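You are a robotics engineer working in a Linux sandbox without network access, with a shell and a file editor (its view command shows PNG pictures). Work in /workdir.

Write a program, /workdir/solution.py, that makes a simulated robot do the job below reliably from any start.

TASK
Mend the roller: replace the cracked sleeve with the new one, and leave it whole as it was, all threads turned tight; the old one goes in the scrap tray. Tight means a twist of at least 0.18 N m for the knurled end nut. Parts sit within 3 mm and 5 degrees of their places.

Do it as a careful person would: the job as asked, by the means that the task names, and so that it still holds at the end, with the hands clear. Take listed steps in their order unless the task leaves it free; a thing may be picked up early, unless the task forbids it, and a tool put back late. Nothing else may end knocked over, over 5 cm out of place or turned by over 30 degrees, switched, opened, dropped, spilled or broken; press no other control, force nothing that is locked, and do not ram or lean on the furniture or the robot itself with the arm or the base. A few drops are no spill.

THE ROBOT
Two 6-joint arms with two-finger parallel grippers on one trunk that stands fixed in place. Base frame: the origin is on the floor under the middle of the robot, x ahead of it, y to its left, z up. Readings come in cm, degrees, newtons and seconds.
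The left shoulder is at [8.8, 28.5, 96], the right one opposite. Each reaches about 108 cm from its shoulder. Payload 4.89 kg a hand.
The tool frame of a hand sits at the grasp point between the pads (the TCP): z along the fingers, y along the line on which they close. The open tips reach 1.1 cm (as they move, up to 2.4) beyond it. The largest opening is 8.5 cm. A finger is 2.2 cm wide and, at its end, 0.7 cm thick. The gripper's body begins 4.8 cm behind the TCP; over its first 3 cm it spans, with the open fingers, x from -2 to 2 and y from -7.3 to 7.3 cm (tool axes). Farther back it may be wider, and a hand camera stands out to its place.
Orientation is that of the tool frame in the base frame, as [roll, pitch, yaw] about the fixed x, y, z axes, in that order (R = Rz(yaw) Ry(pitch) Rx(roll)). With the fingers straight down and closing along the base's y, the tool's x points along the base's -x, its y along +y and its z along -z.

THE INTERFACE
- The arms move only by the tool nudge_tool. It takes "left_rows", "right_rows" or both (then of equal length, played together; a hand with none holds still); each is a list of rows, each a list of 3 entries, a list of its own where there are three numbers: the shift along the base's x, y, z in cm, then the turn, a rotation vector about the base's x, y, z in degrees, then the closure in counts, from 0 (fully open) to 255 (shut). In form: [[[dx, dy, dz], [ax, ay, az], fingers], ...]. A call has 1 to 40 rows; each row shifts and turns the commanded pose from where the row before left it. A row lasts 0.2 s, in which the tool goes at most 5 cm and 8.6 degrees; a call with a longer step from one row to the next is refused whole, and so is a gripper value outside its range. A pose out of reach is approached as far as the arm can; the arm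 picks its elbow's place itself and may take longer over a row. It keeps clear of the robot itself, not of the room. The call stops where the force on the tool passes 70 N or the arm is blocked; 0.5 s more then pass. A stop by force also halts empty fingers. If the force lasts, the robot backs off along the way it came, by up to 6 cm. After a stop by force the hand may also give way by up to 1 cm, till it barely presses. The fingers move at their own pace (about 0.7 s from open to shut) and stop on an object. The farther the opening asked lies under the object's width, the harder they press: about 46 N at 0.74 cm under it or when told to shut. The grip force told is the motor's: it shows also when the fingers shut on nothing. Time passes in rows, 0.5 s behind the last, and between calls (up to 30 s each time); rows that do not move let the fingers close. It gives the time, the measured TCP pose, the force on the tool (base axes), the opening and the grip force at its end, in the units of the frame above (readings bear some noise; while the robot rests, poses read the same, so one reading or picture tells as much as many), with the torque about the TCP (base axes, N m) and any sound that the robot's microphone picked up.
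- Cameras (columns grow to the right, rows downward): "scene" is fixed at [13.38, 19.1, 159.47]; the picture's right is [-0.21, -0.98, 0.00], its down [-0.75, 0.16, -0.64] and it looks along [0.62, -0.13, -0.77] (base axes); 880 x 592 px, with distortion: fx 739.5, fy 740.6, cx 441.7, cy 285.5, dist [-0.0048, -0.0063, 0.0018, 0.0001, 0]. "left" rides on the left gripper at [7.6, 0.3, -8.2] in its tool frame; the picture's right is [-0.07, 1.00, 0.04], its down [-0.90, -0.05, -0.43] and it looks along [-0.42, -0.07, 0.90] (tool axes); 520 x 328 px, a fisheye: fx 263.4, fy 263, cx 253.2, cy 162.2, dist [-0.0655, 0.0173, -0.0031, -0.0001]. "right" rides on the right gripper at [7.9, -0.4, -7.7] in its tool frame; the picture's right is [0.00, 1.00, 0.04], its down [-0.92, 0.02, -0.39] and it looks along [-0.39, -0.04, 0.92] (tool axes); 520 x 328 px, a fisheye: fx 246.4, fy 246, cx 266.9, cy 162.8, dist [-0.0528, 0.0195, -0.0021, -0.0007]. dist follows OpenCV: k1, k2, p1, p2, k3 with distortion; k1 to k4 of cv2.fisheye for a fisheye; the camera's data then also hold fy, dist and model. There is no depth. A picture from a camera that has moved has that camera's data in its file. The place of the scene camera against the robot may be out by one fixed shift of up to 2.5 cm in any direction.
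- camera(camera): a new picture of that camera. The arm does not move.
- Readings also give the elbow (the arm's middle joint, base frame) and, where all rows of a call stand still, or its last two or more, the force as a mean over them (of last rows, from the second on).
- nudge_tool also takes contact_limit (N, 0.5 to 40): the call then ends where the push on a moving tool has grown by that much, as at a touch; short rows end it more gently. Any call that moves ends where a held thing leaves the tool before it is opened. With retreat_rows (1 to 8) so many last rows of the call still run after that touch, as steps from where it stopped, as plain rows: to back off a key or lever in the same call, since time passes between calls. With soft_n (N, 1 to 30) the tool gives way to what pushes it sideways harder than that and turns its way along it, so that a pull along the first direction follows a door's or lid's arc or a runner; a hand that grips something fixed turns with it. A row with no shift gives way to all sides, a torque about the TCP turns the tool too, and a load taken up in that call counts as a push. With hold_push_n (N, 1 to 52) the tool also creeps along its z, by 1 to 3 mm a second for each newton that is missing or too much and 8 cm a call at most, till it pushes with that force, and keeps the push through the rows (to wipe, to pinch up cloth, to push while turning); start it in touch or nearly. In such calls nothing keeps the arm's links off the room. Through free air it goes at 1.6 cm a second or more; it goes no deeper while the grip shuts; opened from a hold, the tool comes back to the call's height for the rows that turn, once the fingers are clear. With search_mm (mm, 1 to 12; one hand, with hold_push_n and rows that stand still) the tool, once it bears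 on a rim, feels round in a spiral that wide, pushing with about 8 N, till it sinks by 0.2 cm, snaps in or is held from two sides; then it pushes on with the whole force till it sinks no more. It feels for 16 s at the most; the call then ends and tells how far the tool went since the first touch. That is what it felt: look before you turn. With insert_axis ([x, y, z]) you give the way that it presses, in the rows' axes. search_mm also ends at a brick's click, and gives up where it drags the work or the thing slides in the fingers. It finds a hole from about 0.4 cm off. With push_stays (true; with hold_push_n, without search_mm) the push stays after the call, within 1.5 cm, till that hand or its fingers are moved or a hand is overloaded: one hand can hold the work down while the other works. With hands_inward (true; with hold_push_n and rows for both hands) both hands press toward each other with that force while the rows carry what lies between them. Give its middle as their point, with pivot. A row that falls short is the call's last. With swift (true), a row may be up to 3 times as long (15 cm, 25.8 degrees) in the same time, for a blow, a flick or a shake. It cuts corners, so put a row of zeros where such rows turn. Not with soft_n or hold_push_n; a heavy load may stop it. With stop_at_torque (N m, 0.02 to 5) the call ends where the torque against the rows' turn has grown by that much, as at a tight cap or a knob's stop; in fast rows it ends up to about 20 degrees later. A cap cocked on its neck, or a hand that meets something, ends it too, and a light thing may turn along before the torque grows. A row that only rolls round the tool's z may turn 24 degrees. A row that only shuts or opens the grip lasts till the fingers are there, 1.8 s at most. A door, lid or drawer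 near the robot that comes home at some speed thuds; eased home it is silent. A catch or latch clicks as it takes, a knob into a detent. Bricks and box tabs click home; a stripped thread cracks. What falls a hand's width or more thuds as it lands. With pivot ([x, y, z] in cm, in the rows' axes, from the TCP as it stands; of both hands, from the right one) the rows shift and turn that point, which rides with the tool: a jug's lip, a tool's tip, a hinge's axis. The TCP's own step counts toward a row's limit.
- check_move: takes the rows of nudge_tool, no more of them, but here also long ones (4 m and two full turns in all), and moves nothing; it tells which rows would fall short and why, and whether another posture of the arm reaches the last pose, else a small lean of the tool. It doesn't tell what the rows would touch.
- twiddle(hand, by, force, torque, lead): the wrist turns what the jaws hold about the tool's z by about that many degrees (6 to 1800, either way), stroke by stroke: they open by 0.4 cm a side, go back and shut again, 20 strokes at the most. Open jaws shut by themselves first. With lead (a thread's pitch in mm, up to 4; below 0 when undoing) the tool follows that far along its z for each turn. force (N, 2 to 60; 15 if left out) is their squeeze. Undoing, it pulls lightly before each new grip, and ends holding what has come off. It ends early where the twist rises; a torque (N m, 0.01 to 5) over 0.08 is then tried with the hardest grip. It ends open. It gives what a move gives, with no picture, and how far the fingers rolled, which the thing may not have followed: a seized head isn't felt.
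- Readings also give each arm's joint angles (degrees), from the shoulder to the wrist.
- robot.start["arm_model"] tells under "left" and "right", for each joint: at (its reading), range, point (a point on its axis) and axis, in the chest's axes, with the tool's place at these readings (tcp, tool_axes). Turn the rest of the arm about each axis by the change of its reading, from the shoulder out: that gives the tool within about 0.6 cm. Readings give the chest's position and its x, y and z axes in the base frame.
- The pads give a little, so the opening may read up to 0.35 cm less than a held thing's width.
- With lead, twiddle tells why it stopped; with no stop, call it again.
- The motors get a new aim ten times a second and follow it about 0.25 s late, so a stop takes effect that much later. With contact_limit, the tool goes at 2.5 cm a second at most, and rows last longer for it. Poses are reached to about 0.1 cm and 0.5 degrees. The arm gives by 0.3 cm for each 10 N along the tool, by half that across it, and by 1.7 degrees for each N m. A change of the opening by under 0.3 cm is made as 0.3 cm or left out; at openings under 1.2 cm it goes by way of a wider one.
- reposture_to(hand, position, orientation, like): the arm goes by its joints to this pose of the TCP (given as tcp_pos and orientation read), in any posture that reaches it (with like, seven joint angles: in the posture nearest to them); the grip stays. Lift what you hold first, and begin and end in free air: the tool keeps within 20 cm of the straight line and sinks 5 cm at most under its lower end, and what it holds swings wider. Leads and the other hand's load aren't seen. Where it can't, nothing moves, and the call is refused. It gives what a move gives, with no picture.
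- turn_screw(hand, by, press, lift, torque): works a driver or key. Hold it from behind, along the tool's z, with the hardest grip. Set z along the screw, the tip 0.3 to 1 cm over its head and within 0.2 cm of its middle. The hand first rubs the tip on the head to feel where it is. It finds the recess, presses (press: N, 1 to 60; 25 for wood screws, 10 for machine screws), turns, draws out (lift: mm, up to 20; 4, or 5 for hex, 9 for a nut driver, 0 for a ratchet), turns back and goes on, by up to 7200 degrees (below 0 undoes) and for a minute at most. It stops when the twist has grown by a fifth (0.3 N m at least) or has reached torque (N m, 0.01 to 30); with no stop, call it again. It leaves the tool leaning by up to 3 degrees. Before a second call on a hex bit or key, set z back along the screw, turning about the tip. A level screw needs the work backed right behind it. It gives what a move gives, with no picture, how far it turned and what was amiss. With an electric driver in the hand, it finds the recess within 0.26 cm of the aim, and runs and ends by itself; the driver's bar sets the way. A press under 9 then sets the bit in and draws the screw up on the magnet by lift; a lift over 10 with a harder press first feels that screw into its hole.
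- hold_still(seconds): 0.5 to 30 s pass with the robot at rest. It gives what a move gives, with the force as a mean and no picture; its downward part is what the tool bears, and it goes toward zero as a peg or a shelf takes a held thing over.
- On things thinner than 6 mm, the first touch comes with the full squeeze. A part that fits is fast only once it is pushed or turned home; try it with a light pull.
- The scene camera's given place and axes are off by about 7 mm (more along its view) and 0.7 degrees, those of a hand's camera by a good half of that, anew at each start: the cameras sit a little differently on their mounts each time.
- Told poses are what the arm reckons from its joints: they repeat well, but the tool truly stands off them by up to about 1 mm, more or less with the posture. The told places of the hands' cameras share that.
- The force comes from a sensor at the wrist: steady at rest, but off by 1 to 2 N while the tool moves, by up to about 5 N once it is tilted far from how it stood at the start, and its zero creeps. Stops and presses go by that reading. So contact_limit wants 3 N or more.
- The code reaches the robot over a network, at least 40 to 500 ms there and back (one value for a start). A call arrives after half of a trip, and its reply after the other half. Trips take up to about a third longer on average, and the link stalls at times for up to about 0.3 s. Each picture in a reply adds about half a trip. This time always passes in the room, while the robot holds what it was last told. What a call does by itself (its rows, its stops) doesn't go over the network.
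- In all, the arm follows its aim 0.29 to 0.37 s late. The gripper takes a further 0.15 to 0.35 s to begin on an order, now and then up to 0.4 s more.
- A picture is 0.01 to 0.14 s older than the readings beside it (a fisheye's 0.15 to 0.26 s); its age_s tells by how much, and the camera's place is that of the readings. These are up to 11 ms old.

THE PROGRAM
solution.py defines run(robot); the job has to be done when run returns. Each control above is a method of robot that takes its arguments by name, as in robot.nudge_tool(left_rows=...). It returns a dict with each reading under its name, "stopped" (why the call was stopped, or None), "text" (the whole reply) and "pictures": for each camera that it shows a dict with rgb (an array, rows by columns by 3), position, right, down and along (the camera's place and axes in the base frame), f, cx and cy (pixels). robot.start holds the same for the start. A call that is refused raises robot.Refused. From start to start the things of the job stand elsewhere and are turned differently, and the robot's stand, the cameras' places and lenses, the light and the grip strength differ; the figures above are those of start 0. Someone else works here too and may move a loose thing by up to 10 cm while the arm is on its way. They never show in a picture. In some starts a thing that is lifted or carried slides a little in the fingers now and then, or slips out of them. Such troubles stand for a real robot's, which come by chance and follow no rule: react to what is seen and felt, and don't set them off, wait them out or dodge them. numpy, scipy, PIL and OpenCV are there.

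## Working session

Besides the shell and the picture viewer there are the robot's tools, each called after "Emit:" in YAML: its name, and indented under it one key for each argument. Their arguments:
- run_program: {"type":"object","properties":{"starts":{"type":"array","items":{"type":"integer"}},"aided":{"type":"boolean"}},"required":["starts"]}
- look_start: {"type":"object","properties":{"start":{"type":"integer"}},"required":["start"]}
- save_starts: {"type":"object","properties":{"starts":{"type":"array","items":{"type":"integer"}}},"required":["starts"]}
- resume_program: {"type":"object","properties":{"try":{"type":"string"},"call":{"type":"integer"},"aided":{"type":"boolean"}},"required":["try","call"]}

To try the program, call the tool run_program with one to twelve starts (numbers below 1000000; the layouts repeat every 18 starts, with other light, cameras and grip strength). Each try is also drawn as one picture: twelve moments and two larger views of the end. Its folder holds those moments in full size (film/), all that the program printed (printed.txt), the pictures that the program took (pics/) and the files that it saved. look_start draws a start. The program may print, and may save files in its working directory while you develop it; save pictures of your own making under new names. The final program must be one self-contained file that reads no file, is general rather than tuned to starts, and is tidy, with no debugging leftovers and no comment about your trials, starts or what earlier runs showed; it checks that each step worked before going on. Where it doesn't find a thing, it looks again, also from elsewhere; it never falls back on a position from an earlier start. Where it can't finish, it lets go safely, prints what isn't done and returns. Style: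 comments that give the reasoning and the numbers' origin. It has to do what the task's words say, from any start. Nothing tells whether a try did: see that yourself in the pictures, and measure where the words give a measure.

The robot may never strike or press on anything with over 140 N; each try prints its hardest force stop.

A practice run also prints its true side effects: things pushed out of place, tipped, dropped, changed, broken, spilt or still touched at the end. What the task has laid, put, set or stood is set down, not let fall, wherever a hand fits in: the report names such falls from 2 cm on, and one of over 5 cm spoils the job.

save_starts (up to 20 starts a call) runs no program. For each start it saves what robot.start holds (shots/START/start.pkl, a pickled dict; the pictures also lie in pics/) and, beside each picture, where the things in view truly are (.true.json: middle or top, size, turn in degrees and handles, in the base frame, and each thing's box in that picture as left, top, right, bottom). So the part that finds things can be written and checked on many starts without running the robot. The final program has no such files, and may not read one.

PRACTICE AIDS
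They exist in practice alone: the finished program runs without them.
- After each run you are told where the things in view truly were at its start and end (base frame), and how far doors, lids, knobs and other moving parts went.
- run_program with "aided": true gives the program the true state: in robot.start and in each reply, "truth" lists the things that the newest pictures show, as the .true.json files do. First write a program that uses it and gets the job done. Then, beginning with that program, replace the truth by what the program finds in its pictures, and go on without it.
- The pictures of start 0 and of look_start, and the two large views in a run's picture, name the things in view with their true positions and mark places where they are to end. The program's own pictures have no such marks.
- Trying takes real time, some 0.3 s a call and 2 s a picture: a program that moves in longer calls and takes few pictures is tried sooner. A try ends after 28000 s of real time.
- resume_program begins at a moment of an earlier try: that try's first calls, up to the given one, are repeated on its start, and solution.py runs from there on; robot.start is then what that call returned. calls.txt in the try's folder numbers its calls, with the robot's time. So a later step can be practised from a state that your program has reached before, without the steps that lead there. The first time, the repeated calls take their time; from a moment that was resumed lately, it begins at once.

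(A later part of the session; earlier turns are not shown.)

```bash
cd /workdir && cat src/60_bench.py
```

```text
# --------------------------------------------------------------------------- planning

# For an upright part: how high over its foot the fingers' lowest corner goes, and its width there.
# The corner stays just above whatever is under the part; the flange is taken by its hub.
GRIPS = {"nut": (0.2, 2.6), "handle": (0.6, 2.55), "collar": (0.15, 2.0), "flange": (0.63, 2.2),
         "old sleeve": (4.7, 5.0), "new sleeve": (4.7, 5.0)}
# From the palm to the fingertips there are 7.2 cm, but the spindle stands 7.5 cm out of the flange's disc
# and 8 cm out of the sleeve. With these leans it passes beside the gripper's body.
SPINDLE_LEANS = {"nut": 0.0, "handle": 0.0, "collar": 0.0, "flange": 25.0, "old sleeve": 45.0, "new sleeve": 45.0}
ANY_ROLL = np.arange(-165.0, 166.0, 15.0)  # the wrist's last joint ends at 175 degrees either way
LEAST_CLEARANCE = 0.3  # what the map and the arm together may be off by

# A way to take a part: with which hand, the part in its tool frame, its pose, the width between the pads
# (None if the part may turn as they close), and the level part of the way back out.
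Grip = namedtuple("Grip", "hand held pose width aside", defaults=[None, np.zeros(3)])


def opening_for(held):
    """The opening with which the fingers go over a part that is to be held like this."""
    return min(np.ptp(held.rings()[..., 1]) + SPARE_OPENING, FULL_OPENING)


def upright_grip(body, lean):
    """The part in the tool frame when it is gripped standing, with its axis through the pads' low corner."""
    low, width = np.array(GRIPS[body.name]) * body.size
    x = FINGER_HALF_WIDTH * np.clip(lean / 40, -1, 1)
    axis = UP @ tool_axes(0.0, lean)
    crossing = low + (FINGER_HALF_WIDTH - abs(x)) * abs(axis[0])
    return body._replace(centre=np.array([x, 0, tip_reach(width)]) + (body.length / 2 - crossing) * axis, axis=axis)


def fallen_grip(body, az, lean):
    """The part in the tool frame when it is gripped as it lies, as deep as the table lets, and its width there."""
    axes = tool_axes(az, lean)
    if body.name not in ONE_WAY_UP and body.axis @ axes[:, 2] > 0:
        body = body._replace(axis=-body.axis)
    # Where along its axis the part is taken (its widest place), and how far the tips should reach past that.
    height, depth = {"flange": (0.25, 0.45), "collar": (0.45, 0.45), "nut": (0.8, 0.6), "handle": (2.25, 1.0)}.get(
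        body.name, (6.0, 1.4))
    by_ends = abs(body.axis @ axes[:, 1]) > 0.7
    spot_on_axis, width = (body.centre, body.length) if by_ends else (body.at(height), 2 * body.radius)
    x, sine, cosine = 0.25 * np.clip(lean / 30, -1, 1), abs(np.sin(np.radians(lean))), np.cos(np.radians(lean))
    room = spot_on_axis[2] - body.lowest - 0.15
    depth = min(depth, (room - (FINGER_HALF_WIDTH - abs(x)) * sine) / cosine)
    centre = np.array([x, 0, tip_reach(width) - depth]) + (body.centre - spot_on_axis) @ axes
    return body._replace(centre=centre, axis=body.axis @ axes), width


def upright_lean(held):
    """The lean at which a held part stands upright."""
    return np.degrees(np.arctan2(-held.axis[0], -held.axis[2]))


def righting_lean(held, lean):
    """The lean at which to put down a part that was taken at `lean`, so that it ends upright or nearer to that."""
    turn = wrap(upright_lean(held) - lean)
    if abs(turn) < 135:
        return lean + turn
    # Near the table the hand has some 110 degrees of lean. That lays an upside-down nut on its side,
    # and takes the flange far enough past its edge to settle on its disc.
    return lean - np.copysign(110 if held.name == "flange" else 90, lean)


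def pose_with(held, centre, az, lean):
    """The pose that has the held part's middle at `centre`."""
    return Pose(centre - tool_axes(az, lean) @ held.centre, az, lean)


def hang(held, lean):
    """How far the lowest point of a held part, or of the fingers, is under the part's middle."""
    up = UP @ tool_axes(0.0, lean)
    corner = tip_reach(np.ptp(held.rings()[..., 1])) * up[2] - FINGER_HALF_WIDTH * abs(up[0])
    return held.centre @ up - min((held.rings() @ up).min(), corner)


class Bench:
    """What is known of the table, and which poses and paths keep an arm clear of it."""

    def __init__(self, foot, size):
        self.foot, self.size = foot, size  # the spindle's axis on the table top, and the roller's size factor
        self.stack = ["old sleeve", "flange", "collar", "handle", "nut"]
        self.loose = {}  # name: Body, for the parts that are off the spindle and not in a hand
        self.last_seen = {}
        self.fixed = self.tray_rim = self.free_places = np.zeros((0, 3))
        self.tray = self.table_edges = self.lane = None

    @property
    def roller(self):
        return roller_bodies(self.foot, self.size, self.stack)

    @property
    def tip_z(self):
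        return self.foot[2] + TIP_HEIGHT * self.size

    def seated(self, name):
        return Body.standing(name, self.foot + UP * self.size * SEATS[name], self.size)

    def bodies(self, but=None):
        return [*self.roller, *(body for body in self.loose.values() if body.name != but)]

    def forget(self, name):
        self.last_seen[name] = self.loose.pop(name).centre

    def map_table(self, bare, to_things):
        """Note the table's edge, as far as it is seen, and the places where parts may be parked."""
        self.table_edges = ConvexHull(bare[:, :2]).equations
        # The widest part needs 2.5 cm round its middle, and one that tips over must not reach the edge.
        self.free_places = bare[(to_things > 3.5) & (self.to_edge(bare) > 6) & (level_distance(bare, self.foot) < 32)]
        # The roller's side that is farthest from the edge stays free: there the parts go up and down.
        ring = self.foot + 10 * heading(np.arange(0, 360, 10.0))
        self.lane = ring[self.to_edge(ring).argmax()]
        self.avoid(self.lane)

    def to_edge(self, points):
        return -(points[..., :2] @ self.table_edges[:, :2].T + self.table_edges[:, 2]).max(-1)

    def avoid(self, place):
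        """Park nothing within 7 cm of a place any more."""
        self.free_places = self.free_places[level_distance(self.free_places, place) > 7]

    def loose_points(self, but=None):
        return np.concatenate([self.tray_rim, *(body.surface() for body in self.loose.values() if body.name != but)])

    def in_tray(self, name):
        """Whether a part rests on the tray's floor, with its middle well inside the rim."""
        if name not in self.loose or self.loose[name].lowest > self.foot[2] + 1:
            return False
        middle = tuple(map(float, self.loose[name].centre[:2]))
        return cv2.pointPolygonTest(self.tray_rim[:, :2].astype(np.float32), middle, True) > 2

    def clearance(self, hand, points, az, lean, opening, at=None, held=None, graze=0.0, least_spare=0.0):
        """For arrays of poses, the least distance of the arm and its load to anything; -100 out of reach.

        `at` names what the fingers work on and so may be near: "roller" or a loose part.
        The pads count as farther off by `graze`.
        """
        centres, radii, posture = hand.shape.spheres(points, az, lean, opening)
        over_plate = level_distance(centres, self.foot) < 7  # the corners of the stand's 9 cm plate
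        over_table = (centres[..., 2] - self.foot[2] - PLATE_HEIGHT * over_plate - radii)[:, PAD_SPHERES:].min(1)
        if held:
            heights = np.linspace(-0.35, 0.35, 3)[:, None] * held.length
            local = np.einsum("nij,kj->nki", posture["axes"], held.centre + heights * held.axis)
            centres = np.concatenate([centres, points[:, None] + local], 1)
            radii = np.r_[radii, [held.radius + 0.3] * 3]
        things = np.concatenate([self.fixed, self.loose_points(but=at)])
        gaps = cKDTree(np.concatenate([b.surface() for b in self.roller])).query(centres, distance_upper_bound=10)[0]
        if at == "roller":
            gaps[:, :GRIPPER_SPHERES] = np.inf
        if len(things):
            gaps = np.minimum(gaps, cKDTree(things).query(centres, distance_upper_bound=10)[0])
        gaps[:, :PAD_SPHERES] += graze
        least = np.minimum((gaps - radii).min(1), over_table + 0.2).clip(max=4.0)
        return np.where(posture["spare"] > least_spare, least, -100.0)

    def best_pose(self, hand, held, centres, lean, rise, at, azimuths=None, costs=0.0, next_lean=None, placing=False):
        """The clearest pose that has the part `held` at one of `centres`, free for `rise` cm above; or None.

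        `costs` has a row for each centre and a column for each azimuth. With next_lean, the hand must also fit
        there with that lean, to take the part again.
        """
        centres = np.atleast_2d(centres)
        planes = np.array([hand.plane(centre) for centre in centres])[:, None]
        rolls = ANY_ROLL + 0 * planes if azimuths is None else wrap(np.array(azimuths) - planes)
        az = (planes + rolls).ravel()
        points = np.repeat(centres, rolls.shape[1], 0) - tool_axes(az, lean + 0 * az) @ held.centre
        stations = [(up, lean) for up in np.linspace(0, rise, 2 + int(rise / 6))]
        if next_lean is not None:
            stations += [(1, next_lean), (6, next_lean)]
        gaps = np.min([self.clearance(hand, points + up * UP, az, angle + 0 * az, opening_for(held), at,
                                      held if placing else None) for up, angle in stations], 0)
        posture = hand.shape.solve(points, az, lean + 0 * az)
        # Clearance counts up to 2.5 cm; reach to spare and an untwisted wrist are worth about 1 cm of it each.
        score = (np.minimum(gaps, 2.5) + np.minimum(posture["spare"], 4) / 4 - abs(posture["roll"]) / 120
                 - (costs + 0 * rolls).ravel())
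        best = np.argmax(np.where(gaps >= LEAST_CLEARANCE, score, -np.inf))
        return hand.unwound(points[best], az[best], lean) if gaps[best] >= LEAST_CLEARANCE else None

    def spindle_pose(self, hand, held):
        """A pose with the held part in its seat, from which it can go straight up and off; or None."""
        seat = self.seated(held.name)
        # The hand passes down beside the spindle and on to the part's place, so its bulk should be on that side.
        place = self.tray if held.name == "old sleeve" else self.last_seen.get(held.name, self.lane)
        side = unit(heading(azimuth(self.lane - self.foot)) + 0.7 * heading(azimuth(place - self.foot)))
        azimuths = hand.plane(seat.centre) + ANY_ROLL
        return self.best_pose(hand, held, seat.centre, upright_lean(held), self.tip_z + 3.5 - seat.lowest, "roller",
                              azimuths, 2.5 * ramp(heading(azimuths) @ side, -0.1, 0.8))

    def tray_pose(self, hand, held, lean):
        """A pose with the held part on the tray's floor, at its middle if that is free and in reach; or None."""
        offsets = np.array([np.zeros(3), *heading(np.arange(0, 360, 60.0)), *2 * heading(np.arange(0, 360, 45.0))])
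        centres = self.tray + offsets + UP * (TRAY_FLOOR + hang(held, lean))
        costs = np.linalg.norm(offsets, axis=1, keepdims=True)
        return self.best_pose(hand, held, centres, lean, 7, held.name, costs=costs, placing=True)

    def grips(self, hand, body, lean):
        """The clear ways to take a loose part squarely across its axis with this lean."""
        if body.axis[2] > 0.99:
            options = [(upright_grip(body, lean), GRIPS[body.name][1] * body.size, None)]
        elif body.axis[2] < -0.99:
            options = [(*fallen_grip(body, 0.0, lean), None)]
        else:
            options = [(*fallen_grip(body, az, lean), [az]) for az in azimuth(body.axis) + np.array([0, 180])]
        poses = [self.best_pose(hand, held, body.centre, lean, 5, body.name, azimuths) for held, _, azimuths in options]
        return [Grip(hand, held, pose, width) for (held, width, _), pose in zip(options, poses) if pose]

    def cramped_grips(self, hand, body):
        """Ways to get a part that has rolled up against something, the best first.

        They may be askew, have the part near one finger or near the pads' edge, and come in along the fingers.
        """
        found = []
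        for lean, az in itertools.product((0.0, -25, 25, -45, 45, -60), azimuth(body.axis) + np.arange(0, 360, 15)):
            held, aside = fallen_grip(body, az, lean)[0], -0.08 * lean * heading(az)
            held = held.moved(-held.centre * (0, 1, 0))
            play = (opening_for(held) - np.ptp(held.rings()[..., 1])) / 2 - 0.2
            skew = abs(held.axis[1]) * np.hypot(held.axis[0], held.axis[2])
            offsets = np.array(list(itertools.product((0, -0.6, 0.6), (0, -play, play), [0])))
            points = body.centre - (held.centre + offsets) @ tool_axes(az, lean).T
            ways = (points[:, None] + np.array([0, 0.25, 0.6, 1.1])[:, None] * (4 * UP + aside)).reshape(-1, 3)
            gaps = self.clearance(hand, ways, np.full(len(ways), az), np.full(len(ways), lean), opening_for(held),
                                  body.name, graze=0.6).reshape(len(points), -1).min(1)
            scores = np.minimum(gaps, 1.2) - skew - 0.2 * np.linalg.norm(offsets, axis=1)
            k = scores.argmax()
            if play > 0 and gaps[k] > LEAST_CLEARANCE:
                pose = hand.unwound(points[k], az, lean)
                found.append((scores[k], Grip(hand, held.moved(offsets[k]), pose, aside=aside)))
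        return [grip for _, grip in sorted(found, key=lambda option: -option[0])]

    def parking_spots(self, hand, name):
        """Free places on the table where this hand can take a part from above, with their costs."""
        points = self.free_places[cKDTree(self.loose_points(but=name)[:, :2]).query(self.free_places[:, :2])[0] > 6]
        # Near the roller and on the arm's side of it, but far from the edge: a part that falls bounces and rolls.
        costs = (0.06 * level_distance(points, self.foot) + 0.02 * level_distance(points, hand.shape.base)
                 - 0.08 * np.minimum(self.to_edge(points), 22))
        planes = hand.shape.solve(points, 0 * costs, 0 * costs)["plane"]
        fits = np.min([self.clearance(hand, points + 2.5 * UP + shift, planes, 0 * costs, 5.0, name)
                       for shift in (0, 2 * heading(planes), 12 * UP)], 0) > 1.5
        order = np.flatnonzero(fits)[np.argsort(costs[fits])]
        order = np.r_[order[:60:4], order[60::16]]
        return points[order], costs[order]

    def view_poses(self, hand, body):
        """Up to three clear poses from which the camera sees a place closely, as far apart as can be."""
        choices = np.meshgrid(hand.plane(body.centre) + ANY_ROLL, (15.0, 0, 35, -25, -50), (0, 5))
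        az, lean, away = (choice.ravel() for choice in choices)
        axes = tool_axes(az, lean)
        # From 15 cm a pixel is 0.06 cm, and the fingertips still clear the table.
        eyes = body.centre - (15 + body.length / 2 + away)[:, None] * (axes @ unit(CAMERA_AIM))
        points = eyes - axes @ CAMERA_PLACE
        points[:, 2] = np.maximum(points[:, 2], body.highest + 4.5)
        eyes = points + axes @ CAMERA_PLACE
        usable = self.clearance(hand, points, az, lean, FULL_OPENING) > 1.5
        for k in np.flatnonzero(usable):
            usable[k] = not any(other.hides(body.centre[None], eyes[k])[0] for other in self.roller)
        planes = hand.shape.solve(points, az, lean)["plane"]
        apart, poses = np.full(len(az), 16.0), []
        for _ in range(min(3, usable.sum())):
            k = np.argmax(np.where(usable, apart - abs(lean - 15) / 8 - away / 2 - abs(az - planes) / 200, -np.inf))
            poses.append(hand.unwound(points[k], az[k], lean[k]))
            apart = np.minimum(apart, np.linalg.norm(eyes - eyes[k], axis=1))
        return sorted(poses, key=lambda pose: pose.az)

    def drop_risk(self, held, poses):
        """A measure of the harm that a slip may do along a path, in cm of carrying just over the table."""
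        points, az, lean = path_through(poses, 1.0, 5.0)
        centres = points + tool_axes(az, lean) @ held.centre
        fall = np.maximum(centres[:, 2] - held.length / 2 - self.foot[2], 0)
        # A fallen part is taken to roll about 0.6 of its fall, and to be thrown off what it lands on.
        rolls_off = np.exp(-np.maximum(self.to_edge(centres), 0) / (0.6 * fall + 1))
        hits = ramp(-cKDTree(self.loose_points()[:, :2]).query(centres[:, :2])[0], -held.radius - 2, -held.radius)
        return np.sum(1 + fall * (rolls_off + 0.3 * hits))

    def carrying_routes(self, held, low, high):
        """Paths for a part from near the table to over the spindle: low, then up beside it. The least risky first."""
        places = [low.point + tool_axes(low.az, low.lean) @ held.centre,
                  *(self.foot + radius * heading(az) for radius in (9, 13) for az in np.arange(0, 360, 20.0))]
        top, bottom = (pose.point[2] + tool_axes(pose.az, pose.lean)[2] @ held.centre for pose in (high, low))
        routes = [[low, shifted(low, rise * UP),
                   *(pose_with(held, at_height(place, z), az, high.lean) for z in (bottom + rise, top)), high]
                  for place in places for rise in (0, 3, 7) for az in (high.az, low.az, high.az - 60, high.az + 60)]
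        return sorted(routes, key=lambda poses: self.drop_risk(held, poses))

    def route(self, hand, goal):
        """Poses that lead to the goal: straight if that is clear, else over the lowest level that is."""
        start = hand.pose

        def gaps(*poses):
            return self.clearance(hand, *path_through(poses, 1.0, 5.0), opening, held=hand.held,
                                  least_spare=hand.least_spare)

        def raised(pose, z):
            """The pose as near under the height z as it can go straight up."""
            clear = gaps(pose, pose._replace(point=at_height(pose.point, max(z, pose.point[2]))))
            steps = np.argmax(np.r_[clear < min(clear[0] - 0.2, 1.5), True]) - 1
            return shifted(pose, UP * max(z - pose.point[2], 0) * steps / max(len(clear) - 1, 1))

        def routes():
            if hand.held and goal.point[2] > start.point[2] + 10:
                yield from (poses[1:] for poses in self.carrying_routes(hand.held, start, goal))
            if hand.held and start.point[2] > goal.point[2] + 10:
                yield from (poses[-2::-1] for poses in self.carrying_routes(hand.held, goal, start))
            yield [goal]
            top = max(start.point[2], goal.point[2])
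            for z in [top, *(z for z in self.foot[2] + np.array([11, 16, 24, 30, 35, 41]) if z > top)]:
                a, b = raised(start, z), raised(goal, z)
                yield [a, b, goal]
                # Half way the hand may point straight down and be nearer the shoulder, where it turns freely.
                middle = at_height((a.point + b.point) / 2, z)
                inward = unit((hand.shape.base - middle) * (1, 1, 0))
                yield from ([a, Pose(middle + pull * inward, (a.az + b.az) / 2, 0.0), b, goal] for pull in (0, 12, 24))
            # Failing these, detours are drawn at random: up from each end, aside, and upright in between.
            chance = np.random.default_rng(0)
            for _ in range(150):
                a, b = (raised(pose, pose.point[2] + chance.uniform(0, 30)) for pose in (start, goal))
                z = self.foot[2] + chance.uniform(12, 42)
                c, d = (Pose(at_height(pose.point + inward * chance.uniform(0, 20) + chance.normal(0, 5, 3), z),
                             pose.az, pose.lean * chance.integers(2)) for pose in (a, b))
                yield [a, c, d, b, goal]

        opening = max(hand.opening, FULL_OPENING * (1 - hand.closure / 255))
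        # A path keeps 1.5 cm from everything. Only within 7 cm of an end that is tighter may it be as tight.
        ends = [(pose.point, max(gaps(pose)[0] - 0.2, -1.5)) for pose in (start, goal)]
        best, best_gap = None, LEAST_CLEARANCE
        for poses in routes():
            points, clear = path_through([start, *poses], 1.0, 5.0)[0], gaps(start, *poses)
            excused = np.any([(np.linalg.norm(points - end, axis=1) < 7) & (clear >= gap) for end, gap in ends], 0)
            gap = clear[~excused].min(initial=1.5)
            if gap >= 1.5:
                return poses
            if gap > best_gap:
                best, best_gap = poses, gap
        if best is None:
            raise Trouble(f"the {hand.side} arm has no clear path to {goal.point.round(1)}")
        return best
```

```bash
cd /workdir && sed -n 1,330p src/70_job.py
```

```text
# --------------------------------------------------------------------------- looking round

TABLE_GUESS = 73.0  # a table's usual height, only to aim the first looks; the true one is then measured


class Lookout:
    """Moves the hands through free air, and keeps the bench's map true to what the cameras show."""

    def __init__(self, robot):
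        self.robot = robot
        self.hands = [Hand(robot, "right"), Hand(robot, "left")]  # the first does all that it can reach
        self.bench = None
        # How the table looked before the work: what has changed since shows where a lost part is.
        self.overview_poses, self.first_overview, self.first_scene, self.first_bodies = [], [], None, []

    @staticmethod
    def rest_pose(hand):
        """In front of its own shoulder, 20 cm over the tallest thing on the table."""
        return Pose(hand.shape.base + (32, 0, 24), 0.0, 0.0)

    def rest(self, hand):
        if np.linalg.norm(hand.point - self.rest_pose(hand).point) > 1:
            hand.move(*self.bench.route(hand, self.rest_pose(hand)) if self.bench else [self.rest_pose(hand)])

    def travel(self, hand, goal):
        """Go to a pose through free air, after the other hand has made way."""
        self.rest(next(other for other in self.hands if other is not hand))
        stopped = hand.move(*self.bench.route(hand, goal), step=2.5 if hand.held else 4.0)
        miss = np.linalg.norm(hand.point - goal.point)
        if stopped or miss > 1.2:
            raise Trouble(f"the {hand.side} hand did not get to {goal.point.round(1)}: {stopped or 'it fell short'}")
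        if miss > 0.2:  # poses are reached to 0.1 cm; more is drift in the sum of the rows
            hand.pose = hand.pose._replace(point=hand.point)

    def look_from(self, hand, poses):
        pictures = []
        for pose in poses:
            self.travel(hand, pose)
            pictures.append(hand.look())
        return pictures

    def scene_picture(self):
        """The whole table, with both hands drawn back."""
        for hand in self.hands:
            self.rest(hand)
        return Picture(self.robot.camera(camera="scene")["pictures"]["scene"])

    def find_roller(self):
        """The roller's rough foot: from the scene camera, confirmed or else searched for by a hand's."""
        ahead = np.array([68, 0, TABLE_GUESS])  # the middle of what both arms reach
        self.first_scene = self.scene_picture()
        # The hands stand differently in these two pictures, so what they hide in one shows in the other.
        guesses = [spot([picture], ROLLER_PATTERN, ahead, 45)[0]
                   for picture in (Picture(self.robot.start["pictures"]["scene"]), self.first_scene)]
        for place in (*guesses, *(ahead + (0, y, 0) for y in (0, -25, 25))):
            self.choose_hand(place)
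            hand, other = self.hands
            self.rest(other)
            hand.move(self.survey_pose(hand, place, 14, 35, 0, 0))  # from the side, as the pattern is drawn
            foot, score = spot([hand.look()], ROLLER_PATTERN, place, 18, 0.4)
            if score > 0.3:
                self.choose_hand(foot)
                self.rest(self.hands[1])
                return foot
        raise Trouble("the roller is not found")

    def choose_hand(self, foot):
        """The right arm comes from the table's open side, so it leads unless it barely reaches over the roller."""
        right, left = sorted(self.hands, key=lambda hand: hand.side == "left")
        self.hands = [right, left] if right.shape.solve(foot + 33 * UP, 0.0, 0.0)["spare"] >= 4 else [left, right]

    @staticmethod
    def survey_pose(hand, foot, back, height, roll, lean):
        """A pose `height` over a place and `back` behind it, drawn in toward the shoulder if it is out of reach."""
        plane = hand.plane(foot)
        pose = Pose(foot + height * UP - back * heading(plane + roll), plane + roll, float(lean))
        while hand.shape.solve(*pose)["spare"] < 1 and level_distance(pose.point, foot) < 30:
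            pose = shifted(pose, -heading(plane))
        return pose

    def survey_poses(self, hand):
        """Views of the roller from all sides, over the height of anything near it; the last five show the table."""
        views = [(6, 29, 60, 30), (6, 29, 0, 35), (6, 29, -60, 30), *((0, 28.5, roll, 0) for roll in (-120, 0, 120)),
                 *((0, 34, roll, 0) for roll in (144, 72, 0, -72, -144))]
        return [self.survey_pose(hand, self.bench.foot, *view) for view in views]

    def calibrate(self, hand, pictures, top_z=None):
        """Fit the camera's mount together with the roller's foot and size; top_z is the nut's top, if known."""
        bench, matches = self.bench, Matches(pictures)
        mount = matches.best_mount()

        def fit_from(foot, reaches):
            def build(v):
                matches.remount(mount + v[4:])
                return roller_bodies(foot + v[:3], bench.size + v[3], bench.stack)

            def extra(v):
                # A touch is good to 0.03 cm; split in many small residuals it outweighs the edges' common bias.
                touched = 0 if top_z is None else foot[2] + v[2] + ROLLER_HEIGHT * (bench.size + v[3]) - top_z
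                return np.r_[matches.meet()[1], np.full(4000, 2.0 * touched)]

            return fit_outlines(pictures, build, [1, 1, 1, 0.05, *MOUNT_SPREAD], reaches=reaches, extra=extra), foot

        if top_z is None:
            # From more than 1.5 cm too high or too low, a fit may take one step of the roller for the next.
            fit, foot = max((fit_from(bench.foot + rise * UP, (12, 10, 8, 5, 3, 2)) for rise in (-3, -1.5, 0, 1.5, 3)),
                            key=lambda found: found[0].support)
        else:
            fit, foot = fit_from(bench.foot, (5, 4, 3, 2))
        if fit.support < LEAST_SUPPORT:
            raise Trouble("the roller's outline is not recognised in the hand camera")
        hand.mount, hand.calibrated = mount + fit.values[4:], True
        matches.remount(hand.mount)
        return foot + fit.values[:3], bench.size + fit.values[3], matches.cloud()

    def make_ready(self, hand):
        """Calibrate the second hand's camera on the roller, the first time that it is needed."""
        if not hand.calibrated:
            poses = self.survey_poses(hand)[:6]
            gaps = self.bench.clearance(hand, *map(np.array, zip(*poses)), FULL_OPENING)
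            pictures = self.look_from(hand, [pose for pose, gap in zip(poses, gaps) if gap > 1])
            self.calibrate(hand, pictures, self.bench.foot[2] + ROLLER_HEIGHT * self.bench.size)

    def survey(self):
        """Measure the roller, and map the new sleeve, the tray, the leaflet and the free table."""
        self.bench = bench = Bench(self.find_roller(), 1.0)
        hand, pictures = self.hands[0], []
        hand.closure = 0
        poses = self.survey_poses(hand)
        for pose in poses:
            hand.move(pose)
            pictures.append(hand.look())
        self.overview_poses, self.first_overview = poses[-5:], pictures[-5:]
        bench.foot = spot(pictures, ROLLER_PATTERN, bench.foot, 5, 0.2)[0]  # views from all sides centre it
        bench.foot, bench.size, _ = self.calibrate(hand, pictures)
        # Pictures alone leave the camera's offset along the tool open by 2 mm, so the nut's top is touched.
        top = bench.foot + UP * (ROLLER_HEIGHT * bench.size + tip_reach(0))
        hand.closure = 255
        hand.move(hand.pose._replace(point=top + 1.2 * UP), step=1.5)
        touched = hand.lower(top[2] - 0.8, 0.6)
        top_z = hand.point[2] - tip_reach(0)
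        hand.rise(top[2] + 3)
        if not touched:
            raise Trouble("the fingertips do not feel the nut where the pictures show it")
        bench.foot, bench.size, cloud = self.calibrate(hand, pictures, top_z)

        foot, score = spot(pictures, SLEEVE_PATTERN, spot(pictures, SLEEVE_PATTERN, bench.foot, 40)[0], 1.5, 0.2)
        if score > 0.5:
            bench.loose["new sleeve"] = Body.standing("new sleeve", foot, bench.size)
        self.first_bodies = bench.bodies()
        bench.map_table(*bare_table(pictures, bench.foot, bench.bodies()))
        bench.fixed = standing_things(pictures, cloud, bench.foot, bench.bodies())
        self.map_tray(pictures)
        if "new sleeve" not in bench.loose:
            self.take_stock()

    def map_tray(self, pictures):
        bench, hand = self.bench, self.hands[0]
        tray = find_tray(pictures, bench.foot, 45)
        for side in (-1, 1):
            if tray is None:
                place = bench.foot + (-8, 20 * side, 0)
                poses = [self.survey_pose(hand, place, 0, 40, roll, 0) for roll in (-90, 0, 90)]
                tray = find_tray(self.look_from(hand, poses), place, 45)
        if tray is None:
            raise Trouble("the scrap tray is not found")
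        bench.tray, bench.tray_rim = tray

    def examine(self, name, place):
        """Look closely at a place on the table from several sides; the part as it rests there, or None."""
        standing = Body.standing(name, at_height(place, self.bench.foot[2]), self.bench.size)
        for hand in self.hands:
            poses = self.bench.view_poses(hand, standing)
            if len(poses) > 1:
                self.make_ready(hand)
                hand.closure = 0
                return recognise(self.look_from(hand, poses), standing, self.bench.bodies(but=name))
        return None

    def changes(self, name, before, after, radius=MAP_RADIUS):
        part = Body.standing(name, self.bench.foot, self.bench.size)
        return changed_places(before, self.first_bodies, after, self.bench.bodies(but=name), part, radius)

    def likely_places(self, name, overview):
        """Where to look for a part: at changes near the roller, where it was last seen, then all over the table."""
        yield from self.changes(name, self.first_overview, overview)[:3]
        if name in self.bench.last_seen:
            yield self.bench.last_seen[name]
        scene = self.scene_picture()
        if name == "new sleeve":
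            yield from (spot(pictures, SLEEVE_PATTERN, self.bench.foot, 45)[0] for pictures in (overview, [scene]))
        yield from self.changes(name, [self.first_scene], [scene], 75)[:4]
        yield from self.changes(name, self.first_overview, overview)[3:6]

    def take_stock(self):
        """Look over the table, and find every part that is not where it was last seen."""
        bench, hand = self.bench, self.hands[0]
        hand.closure = 0
        overview = self.look_from(hand, self.overview_poses)
        self.map_tray(overview)
        for name, body in list(bench.loose.items()):
            places = self.changes(name, self.first_overview, overview)
            if not any(level_distance(place, body.centre) < 2.5 for place in places):
                bench.forget(name)
        for name in [name for name in SEATS if name not in bench.stack and name not in bench.loose]:
            tried = []
            for place in self.likely_places(name, overview):
                if all(level_distance(place, other) > 1.5 for other in tried):
                    tried.append(place)
                    if body := self.examine(name, place):
                        bench.loose[name] = body
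                        break
            else:
                raise Trouble(f"the {name} is not found on the table")


# --------------------------------------------------------------------------- the job

PITCH = 0.125  # cm a turn: the spindle's end is 8 mm thick, an M8 thread
STROKE = 330.0  # degrees of the wrist's 350
# 0.18 N m are asked. A nut breaks loose at about 0.7 of the twist that did it up, and the sensor errs by 0.03.
TIGHT, TIGHT_ENOUGH = 0.4, 0.28
TWIDDLE_PULL = 0.48  # cm by which twiddle has lifted a nut that has come off
ATTEMPTS = 9  # for each step: a fallen part may have to be moved and righted, and may slip again on the way


class Job(Lookout):
    """The steps of the repair. Each can be tried again from wherever trouble has left its part."""

    def __init__(self, robot):
        super().__init__(robot)
        self.failed_grips, self.sleeve_settled = [], False

    # ---- at the spindle

    def hover(self, hand, name):
        """Bring the fingers over the spindle, opened and leaning for this part, and take a picture."""
        bench = self.bench
        pose = bench.spindle_pose(hand, upright_grip(bench.seated(name), SPINDLE_LEANS[name]))
        if pose is None:
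            raise Trouble(f"the {hand.side} hand has no room to take the {name} on the spindle")
        self.make_ready(hand)
        hand.closure = hand.counts(GRIPS[name][1] * bench.size + SPARE_OPENING + 1)
        self.travel(hand, pose._replace(point=at_height(pose.point, bench.tip_z + 5)))
        return hand.look()

    def reach_for(self, hand, name):
        """Bring the open fingers round the top part of the stack; returns that part as it is seen."""
        picture, seat = self.hover(hand, name), self.bench.seated(name)
        below = [body for body in self.bench.roller if body.name != name]
        body = find_on_spindle(picture, below, seat) or measure_roller(picture, [*below, seat])[-1]
        if abs(body.centre[2] - seat.centre[2]) < 0.3:
            body = body._replace(centre=at_height(body.centre, seat.centre[2]))
        pose = pose_with(upright_grip(body, hand.pose.lean), body.centre, *hand.pose[1:])
        hand.move(shifted(pose, 1.5 * UP), step=1.5)
        self.descend(hand, pose, name)
        return body

    @staticmethod
    def descend(hand, pose, name):
        """The last of the way down to a grip. A touch near its end is the tips on what lies under the part."""
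        if hand.move(hand.pose._replace(point=pose.point), step=0.36, contact_limit=TOUCH):
            if hand.point[2] > pose.point[2] + 0.55:
                raise Trouble(f"the hand met something on its way down to the {name}")
            hand.move(shifted(hand.pose, 0.12 * UP))

    def take_off(self, hand, name):
        """Grip the top part of the stack and draw it straight up until it is 2.5 cm over the tip."""
        bench = self.bench
        body = self.reach_for(hand, name)
        if name == "nut":
            body = self.undo_nut(hand, body)
        hand.grasp(body, GRIPS[name][1] * bench.size)
        bench.stack.remove(name)
        self.lift_clear(hand)

    def lift_clear(self, hand):
        """Draw the held part up off the spindle, and see that it has come along."""
        for _ in range(3):
            rise = self.bench.tip_z + 2.5 - hand.load.lowest
            if rise < 0.5:
                return
            if hand.move(shifted(hand.pose, rise * UP), step=0.5, contact_limit=12):
                name = hand.held.name
                hand.let_go()
                raise Trouble(f"the {name} sticks on the spindle")
            hand.note_held(measure_held(hand.look(), hand.load))

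    @staticmethod
    def stroke(hand, degrees, **options):
        """Turn the gripped nut about its own axis, following its thread; positive undoes it."""
        centre, (_, az, lean) = hand.pose.point + hand.commanded_axes @ hand.held.centre, hand.pose
        turns = np.linspace(0, degrees, int(abs(degrees) // 23) + 2)[1:]
        poses = [pose_with(hand.held, centre + UP * PITCH * turn / 360, az + turn, lean) for turn in turns]
        return hand.move(*poses, turn_step=24, swift=True, **options)

    @staticmethod
    def regrip_nut(hand, body, roll):
        """Swing the open fingers round the nut to this roll of the wrist, and grip it hard."""
        hand.adopt_measured()  # each release shifts the commanded pose a little
        pose = pose_with(upright_grip(body, 0.0), body.centre, hand.plane(body.centre) + roll, 0.0)
        hand.move(pose, turn_step=23, swift=True)
        hand.grasp(body, GRIPS["nut"][1] * body.size, firm=True)

    def undo_nut(self, hand, body):
        """Unscrew the nut; returns it as it then sits between the fingers."""
        # The thread is about six turns long. Full swings of the wrist run it off in a third of twiddle's time.
        off_z = self.bench.seated("nut").centre[2] + 6 * PITCH
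        while body.centre[2] < off_z:
            self.regrip_nut(hand, body, -STROKE / 2)
            stopped = self.stroke(hand, STROKE)
            hand.let_go(1.0)
            if stopped:
                raise Trouble(f"the nut does not turn: {stopped}")
            body = body.moved(UP * PITCH * STROKE / 360)
        for _ in range(4):
            if "come off" in hand.twiddle(by=-720, force=30, lead=-10 * PITCH):
                return body.moved(UP * TWIDDLE_PULL)
        raise Trouble("the nut does not come off its thread")

    def do_up_nut(self, hand, body):
        """Screw the nut down, and tighten it in small steps while the wrist's sensor reads the twist at rest."""
        seat_z, twist = self.bench.seated("nut").centre[2], 0.0
        bears = body.centre[2] < seat_z + 0.2
        for _ in range(14):
            self.regrip_nut(hand, body, STROKE / 2)
            zero, first_az = np.clip(hand.reading("ft_torque")[2], -0.03, 0.03), hand.pose.az
            # From its first bearing the nut is tight within 50 degrees, so that much of the swing is kept back.
```

```bash
cd /workdir && sed -n 330,600p src/70_job.py; cat src/90_run.py; cat dev/build.sh dev/inject.py dev/cfg.py dev/short.sh dev/ed.py; cat dev/main_dev.py
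```

```text
            # From its first bearing the nut is tight within 50 degrees, so that much of the swing is kept back.
            bears = bears or self.stroke(hand, 50 - STROKE, stop_at_torque=0.1)
            for _ in range(10):
                self.stroke(hand, -5)
                twist = hand.reading("ft_torque")[2] - zero
                if twist > TIGHT or (twist < 0.06 and not bears):
                    break
            hand.let_go(1.0)
            if twist > TIGHT_ENOUGH:
                return twist
            bears = twist > 0.06
            body = body.moved(-UP * min(PITCH * (first_az - hand.pose.az) / 360, body.centre[2] - seat_z))
        raise Trouble(f"the nut does not get tight: the twist stays at {twist:.2f} N m")

    def put_on(self, hand):
        """Thread the held part onto the spindle, lower it until it rests, and let go; returns it as it rests."""
        bench, name = self.bench, hand.held.name
        seat, pose = bench.seated(name), bench.spindle_pose(hand, hand.held)
        if pose is None:
            raise Trouble(f"the {hand.side} hand has no room to put the {name} on")
        self.travel(hand, shifted(pose, UP * (bench.tip_z + 3 - seat.lowest)))
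        picture = hand.look()
        hand.note_held(measure_held(picture, hand.load))
        tip = measure_roller(picture, bench.roller, [hand.load])[1].at(TIP_HEIGHT - SEATS["old sleeve"])
        on_tip = pose_with(hand.held, tip + UP * seat.length / 2, *pose[1:])
        # The bore takes the tip from 0.15 cm off. If it does not, rings of tries round the aim find it.
        # The nut rests on its thread 0.6 cm down; the others have to pass the thread's shoulder at 1.4 cm.
        depth = 0.3 if name == "nut" else 1.9
        for offset in [np.zeros(3), *0.18 * heading(np.arange(0, 360, 60.0)), *0.38 * heading(np.arange(0, 360, 36.0))]:
            hand.move(shifted(on_tip, offset + 0.5 * UP), step=0.5, contact_limit=2 * TOUCH)
            if hand.lower(on_tip.point[2] - 2.3):
                hand.note_held(measure_held(hand.look(), hand.load))
            if 0.7 < tip[2] - hand.load.lowest < depth:  # over the tip, but caught on the shoulder
                hand.feel_in()
            if hand.load.lowest < tip[2] - depth:
                break
            on_tip = pose_with(hand.held, tip + UP * seat.length / 2, *pose[1:])
            hand.rise(on_tip.point[2] + 0.5)
        else:
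            raise Trouble(f"the {name} does not go onto the spindle")
        if name != "nut":
            self.slide_home(hand)
        body = hand.load
        hand.let_go()
        return body._replace(centre=at_height(tip, body.centre[2]), axis=UP)

    def slide_home(self, hand):
        """Lower the threaded part to its seat. The bore may rub on the way, so an early touch is tried again."""
        seat = self.bench.seated(hand.held.name)
        for force in (2 * TOUCH, 3 * TOUCH, 4 * TOUCH):
            seat_z = pose_with(hand.held, seat.centre, *hand.pose[1:]).point[2]
            if hand.point[2] < seat_z + 0.7 or not hand.lower(seat_z + 0.6, 2.5, force):
                hand.lower(seat_z - 0.4)
            hand.note_held(measure_held(hand.look(), hand.load))
            if hand.load.centre[2] < seat.centre[2] + 0.7:
                return
        raise Trouble(f"the {seat.name} sticks over its seat")

    def check_seat(self, hand, name):
        """Rise from the spindle and find the part on top of the stack: how far it is over its seat, or None."""
        bench = self.bench
        bench.stack = [other for other in bench.stack if other != name]
        hand.rise(bench.tip_z + 5)
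        body = find_on_spindle(self.hover(hand, name), bench.roller, bench.seated(name))
        if body is None:  # what the camera does not show is felt for
            with suppress(Trouble):
                hand.grasp(self.reach_for(hand, name), GRIPS[name][1] * bench.size)
                body = hand.load
            hand.let_go()
            hand.rise(bench.tip_z + 5)
        if body is None:
            return None
        bench.stack.append(name)
        return body.centre[2] - bench.seated(name).centre[2]

    # ---- on the table

    def parking_pose(self, hand, held, lean, next_lean=None):
        """A pose with the held part on free table, where the leading hand can take it again; or None."""
        spots, costs = self.bench.parking_spots(self.hands[0], held.name)
        if not len(spots):
            return None
        return self.bench.best_pose(hand, held, spots + UP * hang(held, lean), lean, 7, held.name,
                                    costs=costs[:, None], next_lean=next_lean, placing=True)

    def set_down(self, hand, pose):
        """Lower the held part until it bears, about at the pose; let go, rise, and see how it rests."""
        bench, name = self.bench, hand.held.name
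        if pose is None:
            raise Trouble(f"there is no free place for the {name}")
        centre = pose.point + tool_axes(pose.az, pose.lean) @ hand.held.centre
        place = centre - UP * hang(hand.held, pose.lean)
        self.travel(hand, shifted(pose, UP * (2 + hand.held.length / 3)))
        hand.note_held(measure_held(hand.look(), hand.load))
        pose = pose_with(hand.held, place + UP * hang(hand.held, pose.lean), *pose[1:])
        if not hand.lower(pose.point[2] - 1.2, 1.5) or hand.point[2] > pose.point[2] + 1.5:
            bench.avoid(place)
            raise Trouble(f"the {name} does not meet the table where it was to be set down")
        body = hand.load
        hand.let_go()
        body = body._replace(axis=UP) if body.axis[2] > 0.97 else body
        body = body.moved(UP * (place[2] - body.lowest))
        hand.rise(body.highest + 4)
        # A part that is let go on its edge, or a little over the table, settles; then one look is not enough.
        settles = abs(body.centre[2] - centre[2]) > 0.3 or 0.1 < abs(body.axis[2]) < 0.97
        seen = None if settles else find_again(hand.look(), body, bench.bodies())
        seen = seen or self.examine(name, body.centre)
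        if seen is None:
            raise Trouble(f"the {name} is not seen where it was set down")
        bench.loose[name] = seen

    def pick_up(self, grip):
        """Take a loose part, looking at it from just above first: it may have been moved."""
        bench, hand, name = self.bench, grip.hand, grip.held.name
        body = bench.loose[name]
        self.make_ready(hand)
        hand.closure = hand.counts(opening_for(grip.held))
        # The fingertips are 2.5 cm under the TCP at most, so they stay 1.5 cm over the part.
        self.failed_grips.append(grip)  # until it has worked
        self.travel(hand, grip.pose._replace(point=at_height(grip.pose.point + grip.aside, body.highest + 4)))
        seen = find_again(hand.look(), body, bench.bodies(but=name))
        bench.forget(name)
        if seen is None:
            raise Trouble(f"the {name} is not where it was")
        pose = shifted(grip.pose, seen.centre - body.centre)
        hand.move(shifted(hand.pose, seen.centre - body.centre - UP - grip.aside / 4))
        try:
            self.descend(hand, pose, name)
            hand.grasp(seen._replace(axis=seen.axis * np.sign(seen.axis @ hand.axes @ grip.held.axis)), grip.width)
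            self.failed_grips.clear()
        finally:
            if not hand.held:
                hand.set_opening(opening_for(grip.held))
            hand.move(shifted(pose, 4 * UP + grip.aside), step=1.5)

    def untried(self, grip):
        """Whether the grip differs from all that have failed since the last good one."""
        return not any(other.hand is grip.hand and np.allclose(other.pose[1:], grip.pose[1:], atol=7)
                       and level_distance(other.pose.point, grip.pose.point) < 1 for other in self.failed_grips)

    def relays(self, body):
        """Grips, each with a place to put the part down: first those that right it, then those that only move it."""
        for rights, hand, lean in itertools.product((True, False), self.hands, (0.0, -25, 25, -50, 40, -45, 45, -60)):
            for grip in filter(self.untried, self.bench.grips(hand, body, lean)):
                after = righting_lean(grip.held, lean) if rights else lean
                # A part that is left on its side will next be taken from its top end, at 45 degrees.
                rest = wrap(upright_lean(grip.held) - after)
                next_lean = -np.copysign(45, rest) if abs(rest) > 80 else None
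                if -68 <= after <= 50 and (pose := self.parking_pose(hand, grip.held, after, next_lean)):
                    yield grip, pose
        for hand in self.hands:
            for grip in filter(self.untried, self.bench.cramped_grips(hand, body)):
                if pose := self.parking_pose(hand, grip.held.moved(-grip.held.centre * (0, 1, 0)), grip.pose.lean):
                    yield grip, pose

    def fetch(self, name, suits):
        """Pick a loose part up with a grip that suits; until there is one, right it or move it to a free place."""
        for _ in range(5):
            body = self.bench.loose[name]
            leans = [SPINDLE_LEANS[name]] + [0.0, 25, -25] * (name == "old sleeve")
            grips = (grip for hand in self.hands for lean in leans for grip in self.bench.grips(hand, body, lean))
            grip = next(filter(suits, filter(self.untried, grips)), None)
            if grip:
                self.pick_up(grip)
                return grip.hand
            grip, pose = next(self.relays(body), (None, None))
            if grip is None:
                self.failed_grips.clear()  # they get another chance
                break
            self.pick_up(grip)
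            self.set_down(grip.hand, pose)
        raise Trouble(f"no hand can take the {name} as it lies")

    # ---- the steps

    def park(self, name):
        """Take a part off the spindle and stand it on the table."""
        hand = self.hands[0]
        if name in self.bench.stack:
            self.take_off(hand, name)
            self.set_down(hand, self.parking_pose(hand, hand.held, upright_lean(hand.held)))

    def scrap(self, name):
        """Take the old sleeve, from the spindle or from wherever it is, and set it down in the tray."""
        bench = self.bench
        if name in bench.stack:
            held = upright_grip(bench.seated(name), SPINDLE_LEANS[name])
            able = [hand for hand in self.hands if bench.spindle_pose(hand, held)] or self.hands
            hand = next((hand for hand in able if bench.tray_pose(hand, held, SPINDLE_LEANS[name])), able[0])
            self.take_off(hand, name)
        elif bench.in_tray(name) and self.sleeve_settled:
            return
        else:
            # A sleeve that has slipped into the tray is taken up and set down properly, if that works at once.
            self.sleeve_settled = bench.in_tray(name)
            hand = self.fetch(name, lambda grip: bench.tray_pose(grip.hand, grip.held, grip.pose.lean))
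        self.set_down(hand, bench.tray_pose(hand, hand.held, hand.pose.lean))
        self.sleeve_settled = True
        self.take_stock()  # the tray is a loose thing too, and may have been moved
        if not bench.in_tray(name):
            raise Trouble(f"the {name} is not in the tray")

    def fit(self, name):
        """Put a part back on the spindle, and see that it sits in its place."""
        bench, hand = self.bench, self.hands[0]
        if name in bench.stack:
            body = self.reach_for(hand, name)
        else:
            hand = self.fetch(name, lambda grip: (bench.loose[name].axis[2] > 0.99
                                                  and bench.spindle_pose(grip.hand, grip.held)))
            body = self.put_on(hand)
            bench.stack.append(name)
        if name == "nut":
            print(f"The nut is tightened to {self.do_up_nut(hand, body):.2f} N m.")
        over_seat = self.check_seat(hand, name)
        if over_seat is None:
            raise Trouble(f"the {name} is not seen on the spindle")
        if over_seat > 0.35:
            self.park(name)
            raise Trouble(f"the {name} sat {over_seat:.1f} cm over its seat")

    def free_hand(self, hand):
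        """Set down what the hand holds, or leave it on the spindle, and draw back."""
        bench = self.bench
        clear_z = bench.tip_z + 5 if level_distance(hand.point, bench.foot) < 3 else bench.foot[2] + 13
        if hand.held and hand.held.name not in bench.stack:
            if clear_z > bench.tip_z:
                self.lift_clear(hand)
            hand.rise(bench.foot[2] + 12)
            poses = (self.parking_pose(hand, hand.held, lean) for lean in (upright_lean(hand.held), hand.pose.lean))
            self.set_down(hand, next(filter(None, poses), None))
        elif hand.point[2] < clear_z:
            if hand.held or hand.gripping:
                hand.let_go(1.0)
            hand.rise(clear_z)

    def recover(self, name, thorough):
        """After trouble with a part: free the hands, and find out where everything is."""
        bench = self.bench
        nearest = min(self.hands, key=lambda hand: np.linalg.norm(hand.point - bench.foot))
        at_spindle = level_distance(nearest.point, bench.foot) < 7  # a hand runs on so far after a slip
        for hand in self.hands:
            self.free_hand(hand)
        if name not in bench.loose and (at_spindle or thorough):
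            self.check_seat(nearest if at_spindle else self.hands[0], name)
        self.take_stock()

    def confirm(self, name):
        """At the end, see that the old sleeve is still in the tray."""
        self.take_stock()
        self.scrap(name)

    def persist(self, step, *name):
        """Try a step again and again, each time from the state in which the trouble has left its part."""
        for attempt in range(ATTEMPTS if name else 3):
            try:
                if attempt and name:
                    self.recover(*name, thorough=attempt > 1)
                step(*name)
                return True
            except (Trouble, ValueError) as trouble:  # the latter comes of a picture with too little in it
                print(f"Trouble: {trouble}.")
        return False

    def withdraw(self):
        """Leave nothing in the fingers, and both hands clear of the work."""
        for action, hand in itertools.product((self.free_hand, self.free_hand, self.rest), self.hands):
            with suppress(Trouble):
                if self.bench:
                    action(hand)


def run(robot):
    job = Job(robot)
    steps = [("find the things", job.survey),
             *((f"take the {name} off", job.park, name) for name in ("nut", "handle", "collar", "flange")),
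             ("put the old sleeve in the tray", job.scrap, "old sleeve"),
             *((f"fit the {name}", job.fit, name) for name in ("new sleeve", "flange", "collar", "handle", "nut")),
             ("check the tray", job.confirm, "old sleeve")]
    while steps and job.persist(*steps[0][1:]):
        steps.pop(0)
    job.withdraw()
    print(f"Not done: {', '.join(step[0] for step in steps)}." if steps else "The roller is mended.")
cd /workdir; cat src/*.py dev/rec.py dev/main_dev.py "$@" > solution.py; python3 -m py_compile solution.py; date

def INJECT(job):
    fit=job.fit; done=set()
    def messy(name):
        b=job.bench; rng=np.random.default_rng(int(b.foot[0]*100)+len(done)+SEED)
        if name in done or name not in MESSY or name not in b.loose or b.loose[name].axis[2]<0.99: return fit(name)
        done.add(name); mode=rng.choice(MESSY[name]); h=job.hands[0]
        if mode=='no': return fit(name)
        for _ in range(200):
            l0,l1={'flip':(42.,-68.),'roll':[(25.,-65.),(40.,-50.)][rng.integers(2)],'edge':[(40.,40.),(-40.,-40.)][rng.integers(2)]}[mode]; G=b.grips(h,b.loose[name],l0)
            if not G: continue
            g=G[0]; p=b.lane+np.r_[rng.normal(0,6,2),0]; azs=None; z=0.1
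            if mode=='roll':
                board=b.fixed[-36*24:][:36]; target=[b.foot,board[level_distance(board,p).argmin()],board[level_distance(board,p).argmin()],*[x.centre for x in b.loose.values() if x.name not in(name,'old sleeve')]]; target=target[rng.integers(len(target))]
                d=heading(azimuth(target-p)+rng.normal(0,4)); azs=azimuth(d)+np.array([90,-90])
                if b.to_edge(p+20*d)<3 and target is not b.foot: continue
            if mode=='edge':
                a=job.robot.start['truth']; a=[x for x in a if x['name']=='cracked sleeve'][0]['yaw']+90*rng.integers(4); p=b.foot+heading(a)*(4.5+0.3)+heading(a+90)*rng.uniform(-3,3); z=0.7
            elif level_distance(p,b.foot)<9: continue
            pose=b.best_pose(h,g.held,p+UP*(hang(g.held,l1)+z),l1,6,name,azs,placing=mode!='edge')
            if pose and b.to_edge(p)>10: break
        else: return fit(name)
        job.pick_up(g); job.travel(h,shifted(pose,4*UP)); h.lower(pose.point[2]); r=h.held.radius
        if mode=='roll':
            w=min(8.5,2*r+3); h.set_opening(w); q=shifted(h.pose,d*(w/2-r+1.0)); h.move(q,shifted(q,5*UP),step=3)
        else: h.let_go(); h.rise(h.point[2]+4)
        job.robot.hold_still(seconds=2)
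        raise Trouble(f'INJECTED {name} {mode} {p[:2]}')
    job.fit=messy
    pick=job.pick_up
    def pick2(g):
        if not g.width: print('cramped',g.held.name,g.hand.side,g.held.centre[:2],g.held.axis,g.pose.lean)
        pick(g)
    job.pick_up=pick2
SEED=0; MESSY={'new sleeve':['roll','no'],'flange':['flip','flip','edge'],'collar':['roll','roll','edge'],'handle':['roll','no'],'nut':['roll','roll','edge']}
date; cd /workdir/dev; for r in ../runs/$1*; do echo "== $r $(grep 's1 spot' $r/dbg.txt | awk '{print $NF}')"; grep -E ">>>|Error|recognise" $r/dbg.txt | sed -E 's/ t[0-9]+ / /; s/(tilt [0-9]+\/[0-9]+).*/\1/; s/>>> (Trouble: )?//; s/err \[[^]]*\] //; s/recognise /R /; s/(ax \[[^]]*\]).*/\1/' | cut -c1-100 | uniq -f1 | tr '\n' '|'; echo; done
def sub(path, old, new, count=1):
    path='/workdir/'+path
    s=open(path).read(); assert old in s, (path, old[:60]); open(path,'w').write(s.replace(old,new,count))
def span(path, a, b, new):
    path='/workdir/'+path
    s=open(path).read(); i=s.index(a); j=s.index(b,i) if b else len(s); open(path,'w').write(s[:i]+new+s[j:])
TRUE_NAMES={'nut':'knurled end nut','handle':'roller handle','collar':'brass collar','flange':'end flange','old sleeve':'cracked sleeve','new sleeve':'new sleeve'}
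REC=None; FIT=[None]; INJECT=None
def debug(tag,name,body,*rest):
    r=REC; t=r.truth.get(TRUE_NAMES.get(name)); e=''
    if t is not None and r.shots and TRUE_NAMES[name] in r.shots[-1]['fresh']:
        e=f"err {body.centre-t['centre']} tilt {np.degrees(np.arccos(np.clip(body.axis[2],-1,1))):.0f}/{t['tilt']}" if body is not None else f"NONE true {t['centre']} {t['tilt']}"
    elif name: e=f"at {body.centre} ax {body.axis}" if body is not None else 'NONE'
    if r.shots: r.shots[-1].setdefault('notes',[]).append((tag,name,None if body is None else tuple(body))); r.shots[-1]['tag']=f'{tag} {name}'
    print(f"#{r.n} t{r.last['clock']:.0f} s{len(r.shots)-1} {tag} {name} {e}",*[('%.2f'%x if isinstance(x,(float,np.floating)) else x) for x in rest],file=r.dbg); r.dbg.flush()
def _wrap(owner,fname,after):
    f=owner[fname] if isinstance(owner,dict) else getattr(owner,fname)
    def g(*a,**k):
        out=f(*a,**k); after(out,*a); return out
    if isinstance(owner,dict): owner[fname]=g
    else: setattr(owner,fname,g)
_G=globals()
_wrap(_G,'fit_outlines',lambda o,*a:FIT.__setitem__(0,o))
_wrap(_G,'find_again',lambda o,p,b,*a:debug('find_again',b.name,o,FIT[0].support))
_wrap(_G,'recognise',lambda o,p,b,*a:(REC.shots[-1].update(rec=(len(p),tuple(b),[tuple(x) for x in a[0]])),debug('recognise',b.name,o,b.centre,o and o.axis)))
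_wrap(_G,'find_on_spindle',lambda o,p,r,b:debug('on_spindle',b.name,o,FIT[0].support,colour_share([p],FIT[0].bodies[0]),FIT[0].bodies[0].centre[2]-b.centre[2]))
_wrap(_G,'measure_held',lambda o,p,b:debug('held',b.name,o,'' if o is b else f'MOVED {o.centre-b.centre}'))
_wrap(_G,'spot',lambda o,p,pat,*a:debug('spot','',None,pat[0][0],len(p),*o))
_wrap(_G,'changed_places',lambda o,*a:debug('changed','',None,a[4].name,[x[:2].round(1).tolist() for x in o[:4]],len(o)))
_wrap(Lookout,'calibrate',lambda o,s,h,*a:debug('calibrated','',None,h.side,FIT[0].support,o[0],o[1],h.mount[:3]))
_wrap(Lookout,'travel',lambda o,s,h,g:np.linalg.norm(h.point-g.point)>0.2 and debug('miss','',None,h.point-g.point))
_wrap(Hand,'look',lambda o,h:REC.shots[-1].update(mount=h.mount.copy(),load=tuple(h.load) if h.held else None,stack=list(JOB.bench.stack) if JOB.bench else None))
_print=print
def print(*a,**k):
    if 'file' not in k and REC: _print(f'#{REC.n} >>>',*a,file=REC.dbg); REC.dbg.flush()
    if 'file' in k or not INJECT: _print(*a,**k)
_run=run; _init=Job.__init__
def _init2(s,r):
    global JOB
    _init(s,r); JOB=s
    if INJECT: INJECT(s)
Job.__init__=_init2
def run(robot):
    global REC
    REC=robot=Rec(robot); robot.dbg=open('dbg.txt','w')
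    try: _run(robot)
    except Exception as e:
        import traceback; traceback.print_exc(file=robot.dbg); _print('FAILED',repr(e)[:200]); robot.dbg.flush()
    finally:
        robot.save(); job=JOB
        if job.bench: _pk.dump({**{k:v for k,v in vars(job.bench).items() if k!='loose'},'mounts':{h.side:h.mount for h in job.hands},'main':job.hands[0].side},open('bench.pkl','wb'))
```

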